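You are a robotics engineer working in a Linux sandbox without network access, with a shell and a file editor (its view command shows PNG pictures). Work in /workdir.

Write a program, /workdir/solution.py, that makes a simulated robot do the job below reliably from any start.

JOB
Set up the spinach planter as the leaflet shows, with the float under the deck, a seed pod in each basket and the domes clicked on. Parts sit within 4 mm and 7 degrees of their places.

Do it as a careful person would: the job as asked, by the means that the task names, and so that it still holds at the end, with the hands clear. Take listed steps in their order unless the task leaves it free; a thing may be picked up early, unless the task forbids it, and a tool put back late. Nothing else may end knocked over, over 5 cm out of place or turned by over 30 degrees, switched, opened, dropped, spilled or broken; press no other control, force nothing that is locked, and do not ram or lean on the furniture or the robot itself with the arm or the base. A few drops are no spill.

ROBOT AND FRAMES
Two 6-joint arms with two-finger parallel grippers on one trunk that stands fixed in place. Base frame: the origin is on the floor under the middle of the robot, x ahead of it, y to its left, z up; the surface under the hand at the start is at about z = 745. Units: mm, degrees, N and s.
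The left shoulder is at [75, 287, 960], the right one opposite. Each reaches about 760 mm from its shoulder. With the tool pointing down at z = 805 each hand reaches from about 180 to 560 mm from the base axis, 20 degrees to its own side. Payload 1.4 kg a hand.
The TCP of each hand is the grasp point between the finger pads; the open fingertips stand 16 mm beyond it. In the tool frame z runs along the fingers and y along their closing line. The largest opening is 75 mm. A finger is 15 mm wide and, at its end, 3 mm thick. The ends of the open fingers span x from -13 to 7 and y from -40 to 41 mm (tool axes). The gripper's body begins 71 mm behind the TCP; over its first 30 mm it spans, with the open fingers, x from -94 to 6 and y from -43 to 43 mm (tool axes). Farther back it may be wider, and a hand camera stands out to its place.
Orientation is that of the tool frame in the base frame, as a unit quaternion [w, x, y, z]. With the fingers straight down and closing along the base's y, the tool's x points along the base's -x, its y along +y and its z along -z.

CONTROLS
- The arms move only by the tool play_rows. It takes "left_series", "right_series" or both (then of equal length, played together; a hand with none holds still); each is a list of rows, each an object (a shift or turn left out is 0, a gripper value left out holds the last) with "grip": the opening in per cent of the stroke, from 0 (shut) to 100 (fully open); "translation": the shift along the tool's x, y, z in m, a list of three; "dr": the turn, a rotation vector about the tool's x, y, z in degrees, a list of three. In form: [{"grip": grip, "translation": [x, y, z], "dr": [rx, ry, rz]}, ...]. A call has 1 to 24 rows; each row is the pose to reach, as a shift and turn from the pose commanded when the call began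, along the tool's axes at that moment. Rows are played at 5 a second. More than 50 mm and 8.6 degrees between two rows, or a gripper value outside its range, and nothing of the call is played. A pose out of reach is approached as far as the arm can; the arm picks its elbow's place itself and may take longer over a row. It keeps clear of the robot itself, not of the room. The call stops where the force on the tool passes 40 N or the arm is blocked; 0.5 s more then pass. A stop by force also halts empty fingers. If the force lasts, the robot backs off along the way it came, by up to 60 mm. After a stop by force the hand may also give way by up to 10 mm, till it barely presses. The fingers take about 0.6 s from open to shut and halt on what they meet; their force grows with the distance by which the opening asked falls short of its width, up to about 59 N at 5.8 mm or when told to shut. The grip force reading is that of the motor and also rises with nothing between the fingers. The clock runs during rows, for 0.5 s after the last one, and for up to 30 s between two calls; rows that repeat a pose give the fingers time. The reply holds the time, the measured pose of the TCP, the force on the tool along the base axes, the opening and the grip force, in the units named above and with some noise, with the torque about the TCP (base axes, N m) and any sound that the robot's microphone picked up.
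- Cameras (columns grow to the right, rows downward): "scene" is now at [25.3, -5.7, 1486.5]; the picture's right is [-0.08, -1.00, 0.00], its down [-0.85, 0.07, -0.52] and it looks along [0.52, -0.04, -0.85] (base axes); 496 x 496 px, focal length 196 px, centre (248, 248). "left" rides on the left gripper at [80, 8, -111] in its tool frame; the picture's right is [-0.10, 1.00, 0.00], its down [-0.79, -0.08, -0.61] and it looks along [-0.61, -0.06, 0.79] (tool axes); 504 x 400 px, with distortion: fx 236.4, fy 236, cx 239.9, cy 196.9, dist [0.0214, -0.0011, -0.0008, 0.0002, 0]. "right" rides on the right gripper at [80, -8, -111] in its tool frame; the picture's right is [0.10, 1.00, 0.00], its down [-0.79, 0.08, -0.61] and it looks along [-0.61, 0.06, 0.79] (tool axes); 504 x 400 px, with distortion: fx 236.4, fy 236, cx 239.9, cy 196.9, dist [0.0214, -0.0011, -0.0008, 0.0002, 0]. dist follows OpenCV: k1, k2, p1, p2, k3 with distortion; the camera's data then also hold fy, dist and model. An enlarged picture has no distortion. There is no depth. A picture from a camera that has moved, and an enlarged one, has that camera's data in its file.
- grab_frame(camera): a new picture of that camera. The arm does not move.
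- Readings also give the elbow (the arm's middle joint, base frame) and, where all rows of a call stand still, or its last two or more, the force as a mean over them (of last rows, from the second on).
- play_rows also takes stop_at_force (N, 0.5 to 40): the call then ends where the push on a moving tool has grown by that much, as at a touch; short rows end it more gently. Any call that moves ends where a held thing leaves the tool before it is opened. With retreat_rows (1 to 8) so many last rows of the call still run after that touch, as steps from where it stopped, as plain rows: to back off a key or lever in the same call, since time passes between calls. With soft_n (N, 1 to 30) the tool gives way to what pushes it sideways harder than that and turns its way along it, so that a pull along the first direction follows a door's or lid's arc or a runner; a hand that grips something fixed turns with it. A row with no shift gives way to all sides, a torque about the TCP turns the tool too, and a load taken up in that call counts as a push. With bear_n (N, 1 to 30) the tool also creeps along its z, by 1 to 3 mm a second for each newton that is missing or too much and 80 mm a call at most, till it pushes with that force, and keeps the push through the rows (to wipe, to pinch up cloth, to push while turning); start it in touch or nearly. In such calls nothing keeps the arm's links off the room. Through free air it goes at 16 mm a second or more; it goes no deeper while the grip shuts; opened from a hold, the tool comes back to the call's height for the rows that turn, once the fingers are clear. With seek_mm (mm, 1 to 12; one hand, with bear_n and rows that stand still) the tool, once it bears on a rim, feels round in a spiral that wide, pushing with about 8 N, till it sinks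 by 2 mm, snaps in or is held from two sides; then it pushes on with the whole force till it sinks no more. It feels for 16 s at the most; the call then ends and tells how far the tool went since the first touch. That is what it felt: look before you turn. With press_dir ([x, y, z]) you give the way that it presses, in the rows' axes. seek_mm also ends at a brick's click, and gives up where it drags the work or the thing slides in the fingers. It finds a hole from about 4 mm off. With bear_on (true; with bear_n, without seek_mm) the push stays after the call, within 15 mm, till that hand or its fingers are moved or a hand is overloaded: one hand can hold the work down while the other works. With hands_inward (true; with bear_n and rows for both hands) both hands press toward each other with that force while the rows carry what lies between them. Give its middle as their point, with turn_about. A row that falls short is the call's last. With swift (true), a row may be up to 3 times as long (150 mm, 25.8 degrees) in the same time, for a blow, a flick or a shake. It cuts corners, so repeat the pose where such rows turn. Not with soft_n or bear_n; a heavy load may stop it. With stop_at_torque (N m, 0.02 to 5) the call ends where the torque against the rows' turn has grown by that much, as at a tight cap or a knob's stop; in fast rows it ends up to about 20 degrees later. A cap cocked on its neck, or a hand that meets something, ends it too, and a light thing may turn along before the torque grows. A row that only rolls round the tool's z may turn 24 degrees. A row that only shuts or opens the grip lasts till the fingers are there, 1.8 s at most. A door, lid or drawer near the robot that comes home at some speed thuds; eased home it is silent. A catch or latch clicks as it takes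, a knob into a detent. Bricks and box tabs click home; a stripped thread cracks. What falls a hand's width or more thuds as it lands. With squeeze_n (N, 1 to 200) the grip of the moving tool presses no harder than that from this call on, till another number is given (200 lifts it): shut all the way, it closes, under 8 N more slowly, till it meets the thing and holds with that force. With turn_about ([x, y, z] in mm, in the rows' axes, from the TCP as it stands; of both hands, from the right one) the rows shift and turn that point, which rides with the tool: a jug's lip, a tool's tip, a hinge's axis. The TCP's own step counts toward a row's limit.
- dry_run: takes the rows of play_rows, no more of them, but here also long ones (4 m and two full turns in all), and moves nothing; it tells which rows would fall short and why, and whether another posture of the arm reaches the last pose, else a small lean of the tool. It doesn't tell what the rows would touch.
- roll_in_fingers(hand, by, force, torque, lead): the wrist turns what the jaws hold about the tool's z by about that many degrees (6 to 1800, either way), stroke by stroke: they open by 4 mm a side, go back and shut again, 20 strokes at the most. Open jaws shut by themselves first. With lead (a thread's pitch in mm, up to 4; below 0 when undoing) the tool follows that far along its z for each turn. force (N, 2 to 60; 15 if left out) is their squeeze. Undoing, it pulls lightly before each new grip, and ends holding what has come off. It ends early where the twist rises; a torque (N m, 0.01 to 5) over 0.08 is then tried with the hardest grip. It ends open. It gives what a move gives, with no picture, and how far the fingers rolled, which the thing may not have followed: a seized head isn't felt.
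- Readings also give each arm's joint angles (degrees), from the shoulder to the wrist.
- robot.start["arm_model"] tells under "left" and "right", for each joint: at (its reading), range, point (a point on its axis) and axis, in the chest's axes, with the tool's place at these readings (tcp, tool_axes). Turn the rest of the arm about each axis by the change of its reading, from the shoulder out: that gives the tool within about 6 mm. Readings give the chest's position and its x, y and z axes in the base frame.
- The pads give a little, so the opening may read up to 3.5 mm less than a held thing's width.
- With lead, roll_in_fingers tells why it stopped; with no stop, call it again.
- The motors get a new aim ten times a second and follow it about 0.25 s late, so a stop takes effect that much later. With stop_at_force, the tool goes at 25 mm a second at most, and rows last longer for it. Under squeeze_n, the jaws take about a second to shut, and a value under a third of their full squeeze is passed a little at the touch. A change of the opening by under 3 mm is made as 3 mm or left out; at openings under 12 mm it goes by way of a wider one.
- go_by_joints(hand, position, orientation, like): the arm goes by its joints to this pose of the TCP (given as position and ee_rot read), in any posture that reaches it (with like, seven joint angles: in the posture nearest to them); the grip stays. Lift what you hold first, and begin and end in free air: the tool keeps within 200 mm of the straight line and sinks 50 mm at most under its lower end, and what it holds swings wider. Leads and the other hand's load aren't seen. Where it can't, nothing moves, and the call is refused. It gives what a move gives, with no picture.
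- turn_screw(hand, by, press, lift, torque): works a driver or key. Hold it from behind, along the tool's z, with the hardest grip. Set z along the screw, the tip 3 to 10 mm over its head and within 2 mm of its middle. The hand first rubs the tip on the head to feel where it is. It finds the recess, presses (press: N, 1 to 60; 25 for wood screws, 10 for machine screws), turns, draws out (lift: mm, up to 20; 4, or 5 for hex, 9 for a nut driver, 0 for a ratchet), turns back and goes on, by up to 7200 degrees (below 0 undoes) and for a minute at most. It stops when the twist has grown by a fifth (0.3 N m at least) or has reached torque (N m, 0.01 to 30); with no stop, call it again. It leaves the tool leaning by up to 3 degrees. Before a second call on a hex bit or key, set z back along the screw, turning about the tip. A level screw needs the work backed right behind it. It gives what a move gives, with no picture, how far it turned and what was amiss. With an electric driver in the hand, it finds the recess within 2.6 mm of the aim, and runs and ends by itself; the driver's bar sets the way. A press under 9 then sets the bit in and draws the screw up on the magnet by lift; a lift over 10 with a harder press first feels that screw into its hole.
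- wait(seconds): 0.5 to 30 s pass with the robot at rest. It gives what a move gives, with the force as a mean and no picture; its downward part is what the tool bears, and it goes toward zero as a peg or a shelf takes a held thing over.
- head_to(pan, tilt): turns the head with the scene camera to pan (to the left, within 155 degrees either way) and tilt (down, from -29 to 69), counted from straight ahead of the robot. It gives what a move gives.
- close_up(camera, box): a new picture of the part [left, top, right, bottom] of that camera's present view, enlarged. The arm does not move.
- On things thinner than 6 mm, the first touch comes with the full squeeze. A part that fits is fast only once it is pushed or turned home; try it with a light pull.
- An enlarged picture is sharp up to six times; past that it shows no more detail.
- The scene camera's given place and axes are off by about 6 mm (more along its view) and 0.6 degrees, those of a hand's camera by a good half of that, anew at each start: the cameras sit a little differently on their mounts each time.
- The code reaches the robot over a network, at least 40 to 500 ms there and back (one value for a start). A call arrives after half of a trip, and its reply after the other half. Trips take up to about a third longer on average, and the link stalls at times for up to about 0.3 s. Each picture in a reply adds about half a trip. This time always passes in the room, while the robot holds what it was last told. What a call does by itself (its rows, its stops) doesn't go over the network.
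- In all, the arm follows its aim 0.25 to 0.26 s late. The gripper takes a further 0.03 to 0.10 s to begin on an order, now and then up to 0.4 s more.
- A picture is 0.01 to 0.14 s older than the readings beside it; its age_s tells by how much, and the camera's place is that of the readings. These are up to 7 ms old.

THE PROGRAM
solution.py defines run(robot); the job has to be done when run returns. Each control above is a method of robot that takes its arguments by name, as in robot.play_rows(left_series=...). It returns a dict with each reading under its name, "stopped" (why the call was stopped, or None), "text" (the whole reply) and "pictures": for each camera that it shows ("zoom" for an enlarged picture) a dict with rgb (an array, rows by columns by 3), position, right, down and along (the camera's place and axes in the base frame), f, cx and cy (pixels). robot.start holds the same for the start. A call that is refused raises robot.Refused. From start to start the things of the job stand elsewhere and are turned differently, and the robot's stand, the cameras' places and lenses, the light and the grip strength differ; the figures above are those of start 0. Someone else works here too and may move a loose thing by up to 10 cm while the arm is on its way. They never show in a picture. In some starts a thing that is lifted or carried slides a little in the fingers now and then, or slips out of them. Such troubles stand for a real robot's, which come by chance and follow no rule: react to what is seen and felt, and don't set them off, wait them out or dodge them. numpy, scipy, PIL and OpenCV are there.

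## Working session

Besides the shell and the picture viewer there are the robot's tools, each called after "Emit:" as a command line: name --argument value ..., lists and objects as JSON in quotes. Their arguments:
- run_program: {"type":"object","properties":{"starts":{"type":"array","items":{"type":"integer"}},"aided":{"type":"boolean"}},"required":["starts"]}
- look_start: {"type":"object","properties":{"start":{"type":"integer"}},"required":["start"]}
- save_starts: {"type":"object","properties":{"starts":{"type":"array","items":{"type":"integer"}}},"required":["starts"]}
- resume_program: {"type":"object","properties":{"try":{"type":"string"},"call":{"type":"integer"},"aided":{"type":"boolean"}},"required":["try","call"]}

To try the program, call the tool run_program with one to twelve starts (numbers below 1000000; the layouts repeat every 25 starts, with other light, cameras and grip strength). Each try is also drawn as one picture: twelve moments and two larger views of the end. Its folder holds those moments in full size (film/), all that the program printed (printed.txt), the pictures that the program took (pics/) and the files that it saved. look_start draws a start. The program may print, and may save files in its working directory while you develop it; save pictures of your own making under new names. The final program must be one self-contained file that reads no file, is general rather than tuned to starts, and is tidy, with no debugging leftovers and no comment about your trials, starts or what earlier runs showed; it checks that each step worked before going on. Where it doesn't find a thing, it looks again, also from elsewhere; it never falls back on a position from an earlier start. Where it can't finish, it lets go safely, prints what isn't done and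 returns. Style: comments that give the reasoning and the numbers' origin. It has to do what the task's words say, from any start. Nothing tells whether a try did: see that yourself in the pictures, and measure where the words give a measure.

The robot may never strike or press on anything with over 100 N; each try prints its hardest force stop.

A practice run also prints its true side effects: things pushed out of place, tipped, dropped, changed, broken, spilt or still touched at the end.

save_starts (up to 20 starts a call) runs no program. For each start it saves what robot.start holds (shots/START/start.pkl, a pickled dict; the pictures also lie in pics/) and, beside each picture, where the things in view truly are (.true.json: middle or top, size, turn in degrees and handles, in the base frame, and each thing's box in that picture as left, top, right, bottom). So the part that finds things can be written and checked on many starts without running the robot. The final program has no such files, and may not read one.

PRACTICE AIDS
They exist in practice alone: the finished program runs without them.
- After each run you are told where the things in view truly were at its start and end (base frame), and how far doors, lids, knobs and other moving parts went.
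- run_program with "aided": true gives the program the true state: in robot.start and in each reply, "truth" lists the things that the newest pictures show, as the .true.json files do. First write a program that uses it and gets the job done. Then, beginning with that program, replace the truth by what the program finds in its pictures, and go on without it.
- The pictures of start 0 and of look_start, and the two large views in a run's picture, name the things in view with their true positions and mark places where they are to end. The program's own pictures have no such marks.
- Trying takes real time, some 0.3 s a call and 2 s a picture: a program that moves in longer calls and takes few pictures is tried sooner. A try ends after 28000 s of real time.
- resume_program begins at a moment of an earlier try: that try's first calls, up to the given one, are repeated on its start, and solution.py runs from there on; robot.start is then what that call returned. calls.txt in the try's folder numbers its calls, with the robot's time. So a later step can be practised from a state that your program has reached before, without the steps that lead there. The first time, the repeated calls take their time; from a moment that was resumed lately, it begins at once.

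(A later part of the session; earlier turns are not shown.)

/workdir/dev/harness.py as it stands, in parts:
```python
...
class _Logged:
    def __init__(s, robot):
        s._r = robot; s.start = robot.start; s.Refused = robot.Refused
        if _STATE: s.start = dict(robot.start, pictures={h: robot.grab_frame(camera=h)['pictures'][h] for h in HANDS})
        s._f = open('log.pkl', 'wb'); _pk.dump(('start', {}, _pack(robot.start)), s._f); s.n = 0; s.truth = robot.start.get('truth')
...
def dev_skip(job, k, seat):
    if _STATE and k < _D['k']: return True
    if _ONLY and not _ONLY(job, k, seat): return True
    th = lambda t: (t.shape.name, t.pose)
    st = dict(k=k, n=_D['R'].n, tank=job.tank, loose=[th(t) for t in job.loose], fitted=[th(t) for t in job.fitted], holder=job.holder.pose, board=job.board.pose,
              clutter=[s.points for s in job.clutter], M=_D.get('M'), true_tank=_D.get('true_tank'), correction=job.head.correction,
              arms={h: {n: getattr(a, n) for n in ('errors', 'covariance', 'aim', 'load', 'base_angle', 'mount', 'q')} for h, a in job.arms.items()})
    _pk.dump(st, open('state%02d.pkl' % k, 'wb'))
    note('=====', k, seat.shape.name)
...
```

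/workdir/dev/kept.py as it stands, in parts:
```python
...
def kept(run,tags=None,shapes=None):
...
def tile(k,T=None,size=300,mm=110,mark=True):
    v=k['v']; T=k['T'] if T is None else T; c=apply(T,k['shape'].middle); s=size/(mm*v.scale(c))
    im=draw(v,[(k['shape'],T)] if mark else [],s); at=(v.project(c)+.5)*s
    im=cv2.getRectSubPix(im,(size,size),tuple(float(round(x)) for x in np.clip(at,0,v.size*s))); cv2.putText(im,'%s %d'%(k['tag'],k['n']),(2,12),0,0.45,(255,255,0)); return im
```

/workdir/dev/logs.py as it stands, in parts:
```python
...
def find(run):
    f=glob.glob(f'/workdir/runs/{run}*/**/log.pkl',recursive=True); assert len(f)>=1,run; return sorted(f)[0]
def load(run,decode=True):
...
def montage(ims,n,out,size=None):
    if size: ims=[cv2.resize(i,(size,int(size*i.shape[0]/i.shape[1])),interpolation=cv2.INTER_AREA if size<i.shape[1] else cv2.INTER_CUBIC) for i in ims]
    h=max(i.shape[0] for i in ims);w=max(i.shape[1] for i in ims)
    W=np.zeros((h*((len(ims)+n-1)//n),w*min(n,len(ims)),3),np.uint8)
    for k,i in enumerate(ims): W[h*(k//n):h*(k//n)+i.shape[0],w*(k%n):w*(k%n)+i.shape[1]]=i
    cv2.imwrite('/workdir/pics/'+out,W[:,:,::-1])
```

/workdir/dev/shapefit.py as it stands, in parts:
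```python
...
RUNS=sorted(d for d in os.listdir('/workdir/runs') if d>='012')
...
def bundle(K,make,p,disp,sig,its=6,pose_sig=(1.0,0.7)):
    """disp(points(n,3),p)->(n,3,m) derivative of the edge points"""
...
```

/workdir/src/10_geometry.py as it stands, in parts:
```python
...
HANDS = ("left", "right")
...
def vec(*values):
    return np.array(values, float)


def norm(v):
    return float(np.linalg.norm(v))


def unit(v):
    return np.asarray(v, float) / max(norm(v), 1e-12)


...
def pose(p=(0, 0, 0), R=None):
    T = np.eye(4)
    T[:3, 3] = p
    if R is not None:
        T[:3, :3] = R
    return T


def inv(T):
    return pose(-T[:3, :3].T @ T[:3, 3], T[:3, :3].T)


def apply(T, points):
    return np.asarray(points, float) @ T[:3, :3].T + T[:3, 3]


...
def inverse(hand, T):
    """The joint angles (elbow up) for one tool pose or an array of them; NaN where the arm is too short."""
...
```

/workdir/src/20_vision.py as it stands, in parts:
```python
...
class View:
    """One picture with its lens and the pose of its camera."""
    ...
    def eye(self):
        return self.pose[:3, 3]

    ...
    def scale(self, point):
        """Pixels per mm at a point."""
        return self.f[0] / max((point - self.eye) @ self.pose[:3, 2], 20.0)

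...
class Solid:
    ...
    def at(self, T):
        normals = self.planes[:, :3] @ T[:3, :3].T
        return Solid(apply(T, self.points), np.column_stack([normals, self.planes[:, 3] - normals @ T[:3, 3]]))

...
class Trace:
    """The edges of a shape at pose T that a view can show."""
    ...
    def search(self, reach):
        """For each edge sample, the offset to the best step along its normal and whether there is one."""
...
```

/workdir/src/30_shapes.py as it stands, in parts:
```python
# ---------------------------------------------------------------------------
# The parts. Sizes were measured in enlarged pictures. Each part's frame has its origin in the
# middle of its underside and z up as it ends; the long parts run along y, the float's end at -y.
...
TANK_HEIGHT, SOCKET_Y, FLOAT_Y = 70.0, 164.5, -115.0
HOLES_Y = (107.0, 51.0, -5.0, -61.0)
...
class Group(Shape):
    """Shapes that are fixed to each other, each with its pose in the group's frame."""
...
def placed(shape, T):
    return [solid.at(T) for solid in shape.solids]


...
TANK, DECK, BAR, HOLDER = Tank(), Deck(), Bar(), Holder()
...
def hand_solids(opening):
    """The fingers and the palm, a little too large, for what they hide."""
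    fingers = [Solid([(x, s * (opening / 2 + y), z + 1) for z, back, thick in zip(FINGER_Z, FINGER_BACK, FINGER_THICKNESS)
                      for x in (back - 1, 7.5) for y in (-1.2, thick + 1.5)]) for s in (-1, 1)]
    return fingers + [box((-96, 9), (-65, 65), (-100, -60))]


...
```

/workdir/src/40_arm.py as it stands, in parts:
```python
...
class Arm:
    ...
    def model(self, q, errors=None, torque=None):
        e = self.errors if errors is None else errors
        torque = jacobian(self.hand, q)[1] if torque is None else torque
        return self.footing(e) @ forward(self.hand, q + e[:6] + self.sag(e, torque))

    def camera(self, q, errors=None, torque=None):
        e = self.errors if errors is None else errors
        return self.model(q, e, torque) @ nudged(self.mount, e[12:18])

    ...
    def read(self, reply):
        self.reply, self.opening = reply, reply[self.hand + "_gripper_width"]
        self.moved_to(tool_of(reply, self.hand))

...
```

View /workdir/pics/m.png

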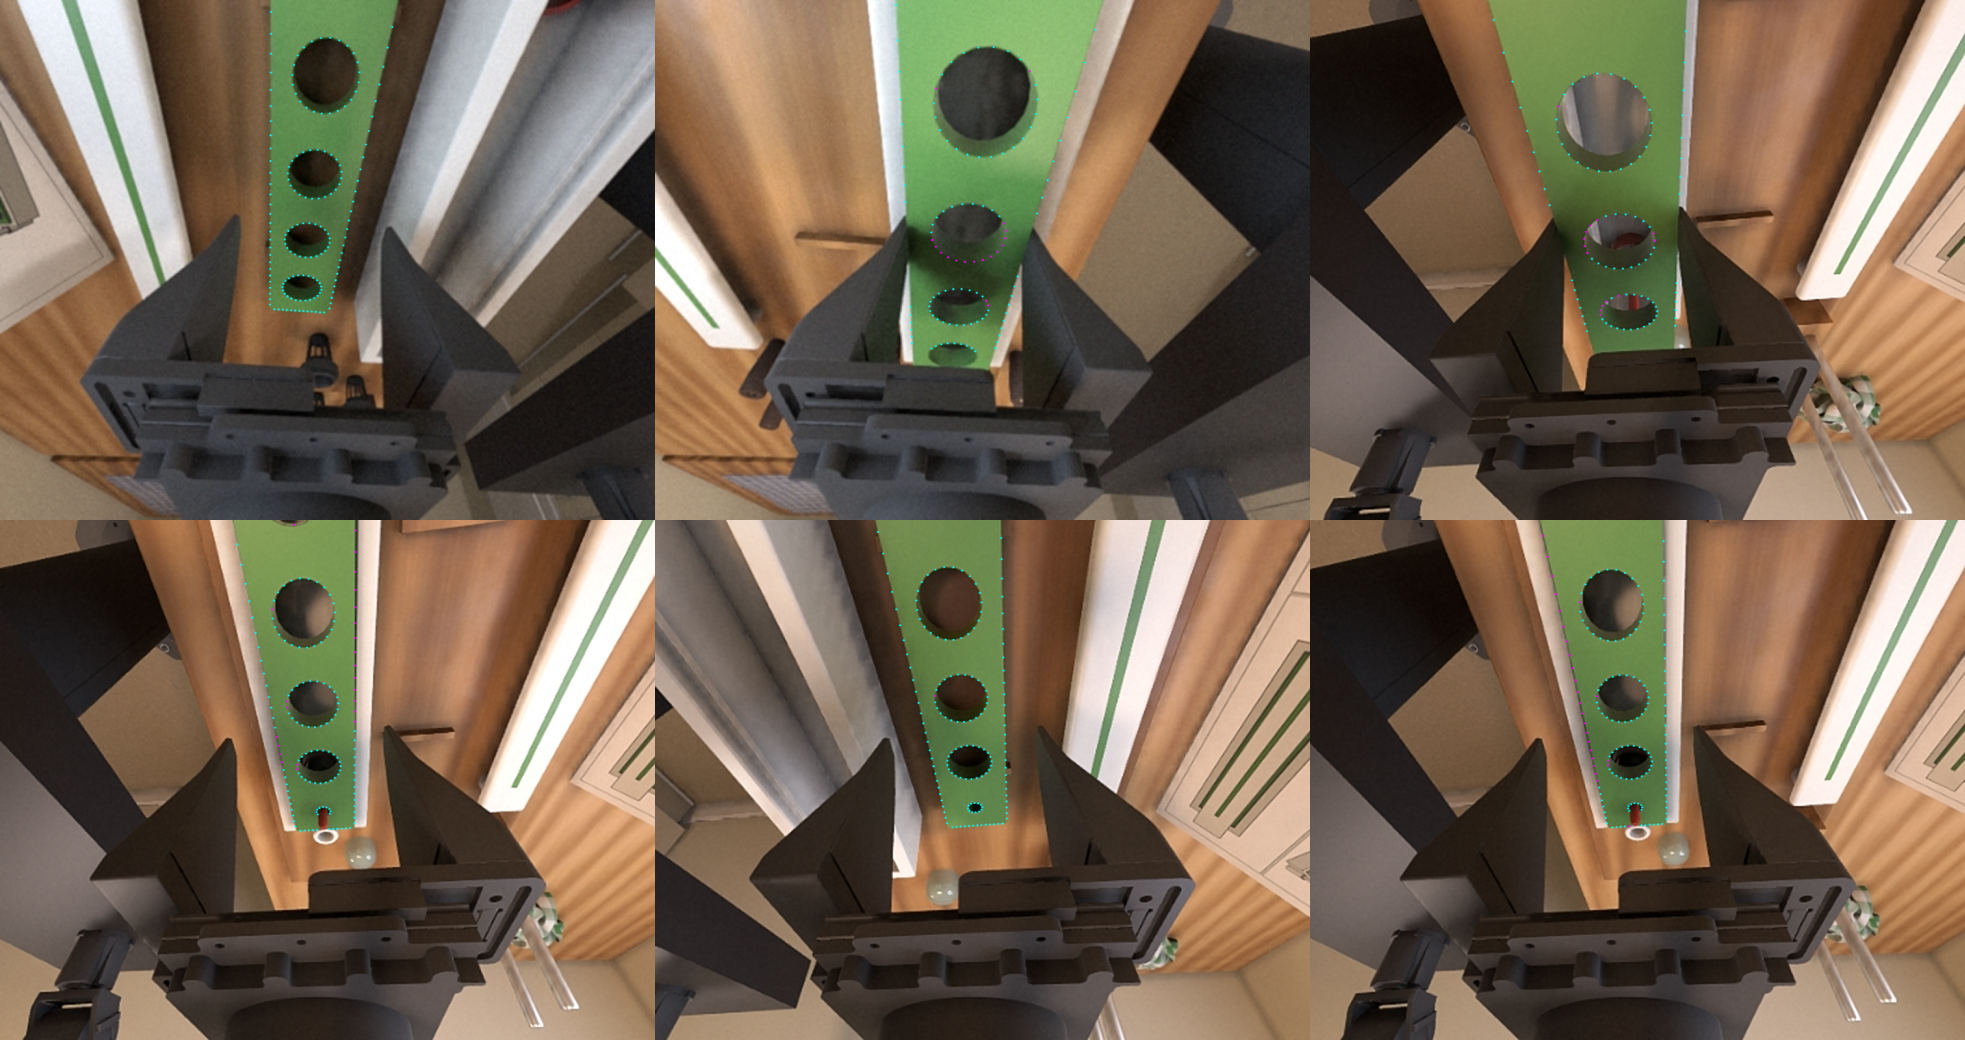

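```bash
cd /workdir && cat > /tmp/a.py <<'E'
exec(open('/workdir/dev/shapefit.py').read())
def groups(v,sh,T,lab):
    t=Trace(v,sh,T); off,f=t.search(2); sc=v.scale(T[:3,3]); L=lab(t.points)
    return {l:round(float(np.median(off[(L==l)&f])/sc),2) for l in sorted(set(L)) if ((L==l)&f).sum()>2}
def dl(P):
    out=[]
    for x,y,z in P:
        if abs(x)>27.4: out.append('x%+d_%d'%(np.sign(x),z))
        elif abs(y)>139.9: out.append('y%+d'%np.sign(y))
        else:
            c=min(HOLES_Y+(FLOAT_Y,),key=lambda c:abs(c-y)); out.append('h%d%s'%(c,'+' if y-c>0.6*abs(x)+1 else '-' if c-y>0.6*abs(x)+1 else 'x'))
    return np.array(out)
def tl(P):
    return np.array(['sock%d'%round(np.hypot(x,abs(y)-164.5)) if abs(y)>153 else 'foot' if z<1 else 'xo%+d'%np.sign(x) if abs(x)>41 else 'yo%+d'%np.sign(y) if abs(y)>151 else 'yi%+d'%np.sign(y) if abs(y)>141.5 else 'xi%+d'%np.sign(x) for x,y,z in P])
G={}
for run in RUNS:
    L=load(run); st=pickle.load(open(find(run).replace('log.pkl','state00.pkl'),'rb')) if run>'013' else None
    if not st: continue
    v=View(L[7][2]['pictures']['zoom']); v.pose=st['correction']@v.given
    for k,x in groups(v,TANK,st['tank'],tl).items(): G.setdefault('T'+k,[]).append(x)
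    v.blockers=placed(TANK,st['tank'])
    for k,x in groups(v,DECK,dict(st['loose'])['deck'],dl).items(): G.setdefault(k,[]).append(x)
    print(run,apply(inv(st['tank']),dict(st['loose'])['deck'][:3,3]),[ (t['size']) for r in L[:12] for t in r[2].get('truth',[]) if 'tank' in t['name']][:1])
for k in G: print(k,G[k])
for run in ('012_start0','012_start10'):
    print([ (t['centre']) for t in load(run,False)[-1][2]['truth'] if 'basket' in t['name'] or 'deck' in t['name']])
E
python3 /tmp/a.py; grep -h placed runs/012*/out.txt | cut -c1-150
```

```text
013_start0 [100.17  -0.07  10.29] []
013_start10 [100.06   0.07  10.08] []
013_start3 [100.43  -0.66  10.23] []
013_start9 [101.36  -0.01  10.43] []
Tfoot [-0.4, -0.45, -0.65, -1.31]
Tsock12 [0.09, 0.24, 0.38, 0.16]
Tsock13 [0.14, 0.5, 0.55, 0.3]
Tsock8 [-0.16, -0.15, 0.22, -0.21]
Tsock9 [-0.01, -0.0, 0.23, 0.03]
Txi+1 [0.23, 0.44, 0.46, 0.17]
Txi-1 [0.33, 0.64, 0.26, 0.05]
Txo+1 [-0.41, -0.28, -0.29, -0.3]
Txo-1 [0.04, 0.0, 0.12, -0.06]
Tyi+1 [-0.38, -0.23, -0.15, -0.3]
Tyi-1 [-0.54, -0.46, -0.18, -0.25]
Tyo+1 [-0.11, -0.12, 0.01, -0.11]
Tyo-1 [-0.15, -0.13, -0.01, -0.28]
h-115+ [0.21, 0.28, 0.41, 0.35]
h-115- [-0.31, -0.14, -0.13, -0.41]
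h-115x [-0.01, 0.08, 0.16, -0.14]
h-5+ [0.12, 0.18, 0.23, 0.1]
h-5- [0.03, 0.1, 0.37, -0.1]
h-5x [0.01, 0.13, 0.22, -0.07]
h-61+ [0.17, 0.3, 0.27, 0.2]
h-61- [-0.08, 0.02, 0.12, -0.29]
h-61x [0.02, 0.11, 0.17, -0.11]
h107+ [0.03, 0.1, 0.19, -0.23]
h107- [0.32, 0.35, 0.5, 0.27]
h107x [0.06, 0.17, 0.24, -0.06]
h51+ [0.02, 0.22, 0.13, -0.03]
h51- [0.22, 0.21, 0.46, 0.12]
h51x [0.08, 0.12, 0.24, -0.09]
x+1_16 [0.05, 0.14, 0.29, 0.15]
y+1 [0.22, 0.2, 0.18, 0.28]
y-1 [0.15, 0.01, 0.4, 0.11]
[[365.0, -30.0, 827.0], [366.0, -92.0, 822.0], [373.0, 297.0, 784.0], [378.0, 204.0, 785.0], [364.0, -36.0, 822.0]]
[[367.0, 21.0, 827.0], [367.0, -40.0, 822.0], [366.0, 129.0, 822.0], [368.0, 17.0, 822.0], [366.0, 73.0, 822.0]]
[59] placed 0.83 75 [-1.  -0.4 -0.4  0.5  0.8 -0. ] TRUE (array([   0., -116.,   51.]), 0, None, [])
[84] placed 0.79 131 [-1.3 -0.8  5.2 -0.2  0.8 -0.1] TRUE (array([-1.,  0., 70.]), 0, None, [])
[101] placed 0.95 80 [ 0.2 -1.  -1.9 -1.1  0.8  0. ] TRUE (array([  0., -62.,  65.]), 0, None, [])
[116] placed 0.91 78 [-0.4 -0.6 -1.5 -1.2  0.4  0. ] TRUE (array([-2., -6., 65.]), 0, None, [])
[61] placed 0.84 72 [-0.7  1.  -1.9  0.5  0.5 -0. ] TRUE (array([   0., -114.,   51.]), 0, None, [])
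[82] placed 0.79 119 [-0.1  0.7  5.8  0.1  0.3  0.2] TRUE (array([ 0., -1., 70.]), 0, None, [])
[97] placed 0.94 86 [-0.5 -0.  -0.6 -0.5  1.   0. ] TRUE (array([  1., -60.,  65.]), 0, None, [])
[114] placed 0.92 88 [-1.1  1.5 -0.4 -0.1  0.8 -0. ] TRUE (array([-1., -4., 65.]), 0, None, [])
[128] placed 0.87 82 [ 1.2 -3.3 -2.4 -3.4 -1.5  0. ] TRUE (array([-1., 53., 65.]), 0, None, [])
[146] placed 0.73 68 [ 1.8 -3.3 -2.9 -5.4 -2.7  0. ] TRUE (array([ -1., 109.,  65.]), 0, None, [])
[165] placed 0.44 45 [ 0.4 -0.   2.1  2.1 -0.1  0. ] TRUE (array([  1., -60.,  73.]), 0, None, [])
[180] placed 0.4 40 [-1.9 -3.3  2.4 -6.4  3.   0. ] TRUE (array([ 1., -4., 73.]), 0, None, [])
```

```bash
cd /workdir && cat > /tmp/a.py <<'E'
exec(open('/workdir/dev/shapefit.py').read())
K=[]
for run in RUNS:
    if run<'013': continue
    L=load(run); st=pickle.load(open(find(run).replace('log.pkl','state00.pkl'),'rb'))
    class R: start=L[0][2]
    arms={h:Arm(R,h) for h in HANDS}
    for h,a in arms.items(): a.__dict__.update(st['arms'][h])
    for n,k,r in L[:st['n']+1]:
        if n=='grab_frame' and k['camera'] in HANDS:
            a=arms[k['camera']]; v=View(r['pictures'][a.hand]); q=inverse(a.hand,v.given@inv(a.mount)); v.pose=a.camera(q); v.fingers=[s.at(a.model(q)) for s in hand_solids(75)]
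            K.append(dict(v=v,true=st['tank'],h=35,tag='cal',n=0))
    v=View(L[7][2]['pictures']['zoom']); v.pose=st['correction']@v.given; K.append(dict(v=v,true=st['tank'],h=35,tag='head',n=0))
G=Group([(TANK,np.eye(4)),(DECK,pose((100,0,10)))])
class D(Shape):
    middle=vec(0,0,35)
    def __init__(s,p): s.p=p
    def outline(s,eye):
        r=G.outline(eye); s.last=disp0(r[:,:3],eye); r[:,:3]+=s.last@s.p; s.pts=r[:,:3]; CUR[0]=s; return r
CUR=[None]
names='xo_far xo_near yo xi_far xi_near yi zo_far zo_near zi_far zi_near sock_ro sock_ri sock_z sock_y foot_z foot_x deck_z deck_x deck_w'.split()
def disp0(P,eye):
    D=np.zeros((len(P),3,len(names))); N={n:i for i,n in enumerate(names)}
    for d,(x,y,z) in zip(D,P):
        near='near' if x*eye[0]>0 and abs(eye[0])>abs(x) else 'far'
        if x>60:
            d[2,N['deck_z']]=1; d[0,N['deck_x']]=1
            if abs(x-100)>27.4: d[0,N['deck_w']]=np.sign(x-100)
        elif z<1: d[2,N['foot_z']]=1; d[0,N['foot_x']]=np.sign(x)
        elif abs(y)>153:
            o=vec(x,y-np.sign(y)*164.5,0); d[:,N['sock_ro' if norm(o)>10 else 'sock_ri']]=unit(o); d[2,N['sock_z']]=1; d[1,N['sock_y']]=np.sign(y)
        elif abs(x)>41.5: d[0,N['xo_'+near]]=np.sign(x); d[2,N['zo_'+near]]=1
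        elif abs(y)>151: d[1,N['yo']]=np.sign(y); d[2,N['zo_far']]=1
        elif abs(y)>141.5: d[1,N['yi']]=np.sign(y); d[2,N['zi_far']]=1
        else: d[0,N['xi_'+near]]=np.sign(x); d[2,N['zi_'+near]]=1
    return D
def disp(P,p): return CUR[0].last[cdist(P,CUR[0].pts).argmin(1)]
p=bundle(K,D,np.zeros(len(names)),disp,[1.5]*len(names),pose_sig=(1.0,0.3))
print({n:round(float(x),2) for n,x in zip(names,p)})
k=K[3]; k2=K[18]
montage([cv2.resize(k['v'].rgb,None,fx=2,fy=2,interpolation=cv2.INTER_CUBIC),cv2.resize(k2['v'].rgb,None,fx=2,fy=2,interpolation=cv2.INTER_CUBIC)],2,'m.png')
E
python3 /tmp/a.py
```

```text
n 60 support 0.92
p   [-0.22 -0.07 -0.19 -0.04 -0.09  0.47  0.04  0.64 -0.19  0.19  0.16  0.04  0.69 -0.08  2.19  0.19  0.37  0.45 -0.4 ]
sd  [0.05 0.1  0.07 0.05 0.11 0.08 0.17 0.31 0.17 0.29 0.06 0.06 0.18 0.09 0.44 0.13 0.17 0.07 0.05]
cal 56 [-0.02 -0.07  0.03] [0.73 0.69 0.33]
head 4 [-0.06 -0.03 -0.05] [0.17 0.05 0.11]
{'xo_far': -0.22, 'xo_near': -0.07, 'yo': -0.19, 'xi_far': -0.04, 'xi_near': -0.09, 'yi': 0.47, 'zo_far': 0.04, 'zo_near': 0.64, 'zi_far': -0.19, 'zi_near': 0.19, 'sock_ro': 0.16, 'sock_ri': 0.04, 'sock_z': 0.69, 'sock_y': -0.08, 'foot_z': 2.19, 'foot_x': 0.19, 'deck_z': 0.37, 'deck_x': 0.45, 'deck_w': -0.4}
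```

```bash
cd /workdir && cat > /tmp/a.py <<'E'
exec(open('/workdir/dev/kept.py').read())
ims=[]
for k in kept('012_start10',['placed'],['pod','basket'])[2:]: ims.append(tile(k,size=390,mm=130,mark=False))
L=load('012_start10')
print([ (i,n) for i,(n,k,r) in enumerate(L) if 'zoom' in r.get('pictures',{}) and k['camera']=='scene'], L[60][2].keys(), L[60][0], L[60][2]['pictures'].keys())
L3=load('013_start3'); print([(n,list(r['pictures'])) for n,k,r in L3[145:152]], L3[185][2].get('heard'))
ims.append(cv2.resize(L3[320][2]['pictures']['zoom']['rgb'],(390,390)))
montage(ims,5,'m.png')
st=pickle.load(open('runs/013_start9/state01.pkl','rb')); print([np.round([p.min(0),p.max(0)]) for p in st['clutter']])
E
python3 /tmp/a.py
```

```text
[(6, 'close_up'), (7, 'close_up'), (8, 'close_up'), (9, 'close_up'), (10, 'close_up')] dict_keys(['stopped', 'text', 'clock', 'left_position', 'left_ee_rot', 'left_force', 'left_wrist_torque', 'left_gripper_width', 'left_gripper_force', 'left_joint angles', 'left_elbow', 'right_position', 'right_ee_rot', 'right_force', 'right_wrist_torque', 'right_gripper_width', 'right_gripper_force', 'right_joint angles', 'right_elbow', "right joints allow a turn about the tool's z of", 'chest position', 'chest axes', 'head pan, tilt', 'truth', 'pictures', '_aims']) play_rows dict_keys([])
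[('play_rows', []), ('close_up', ['zoom']), ('play_rows', []), ('grab_frame', ['right']), ('play_rows', []), ('play_rows', []), ('play_rows', [])] snap
[array([[ 548.,  877.,  745.],
       [1025., 1160., 1095.]]), array([[ 711., -451.,  745.],
       [ 989.,   55., 1095.]]), array([[ 730., -480.,  745.],
       [1092., -150., 1095.]]), array([[  396., -1327.,   745.],
       [ 1079.,  -910.,  1095.]]), array([[ 678., -742.,  745.],
       [ 891., -555.,  785.]])]
```

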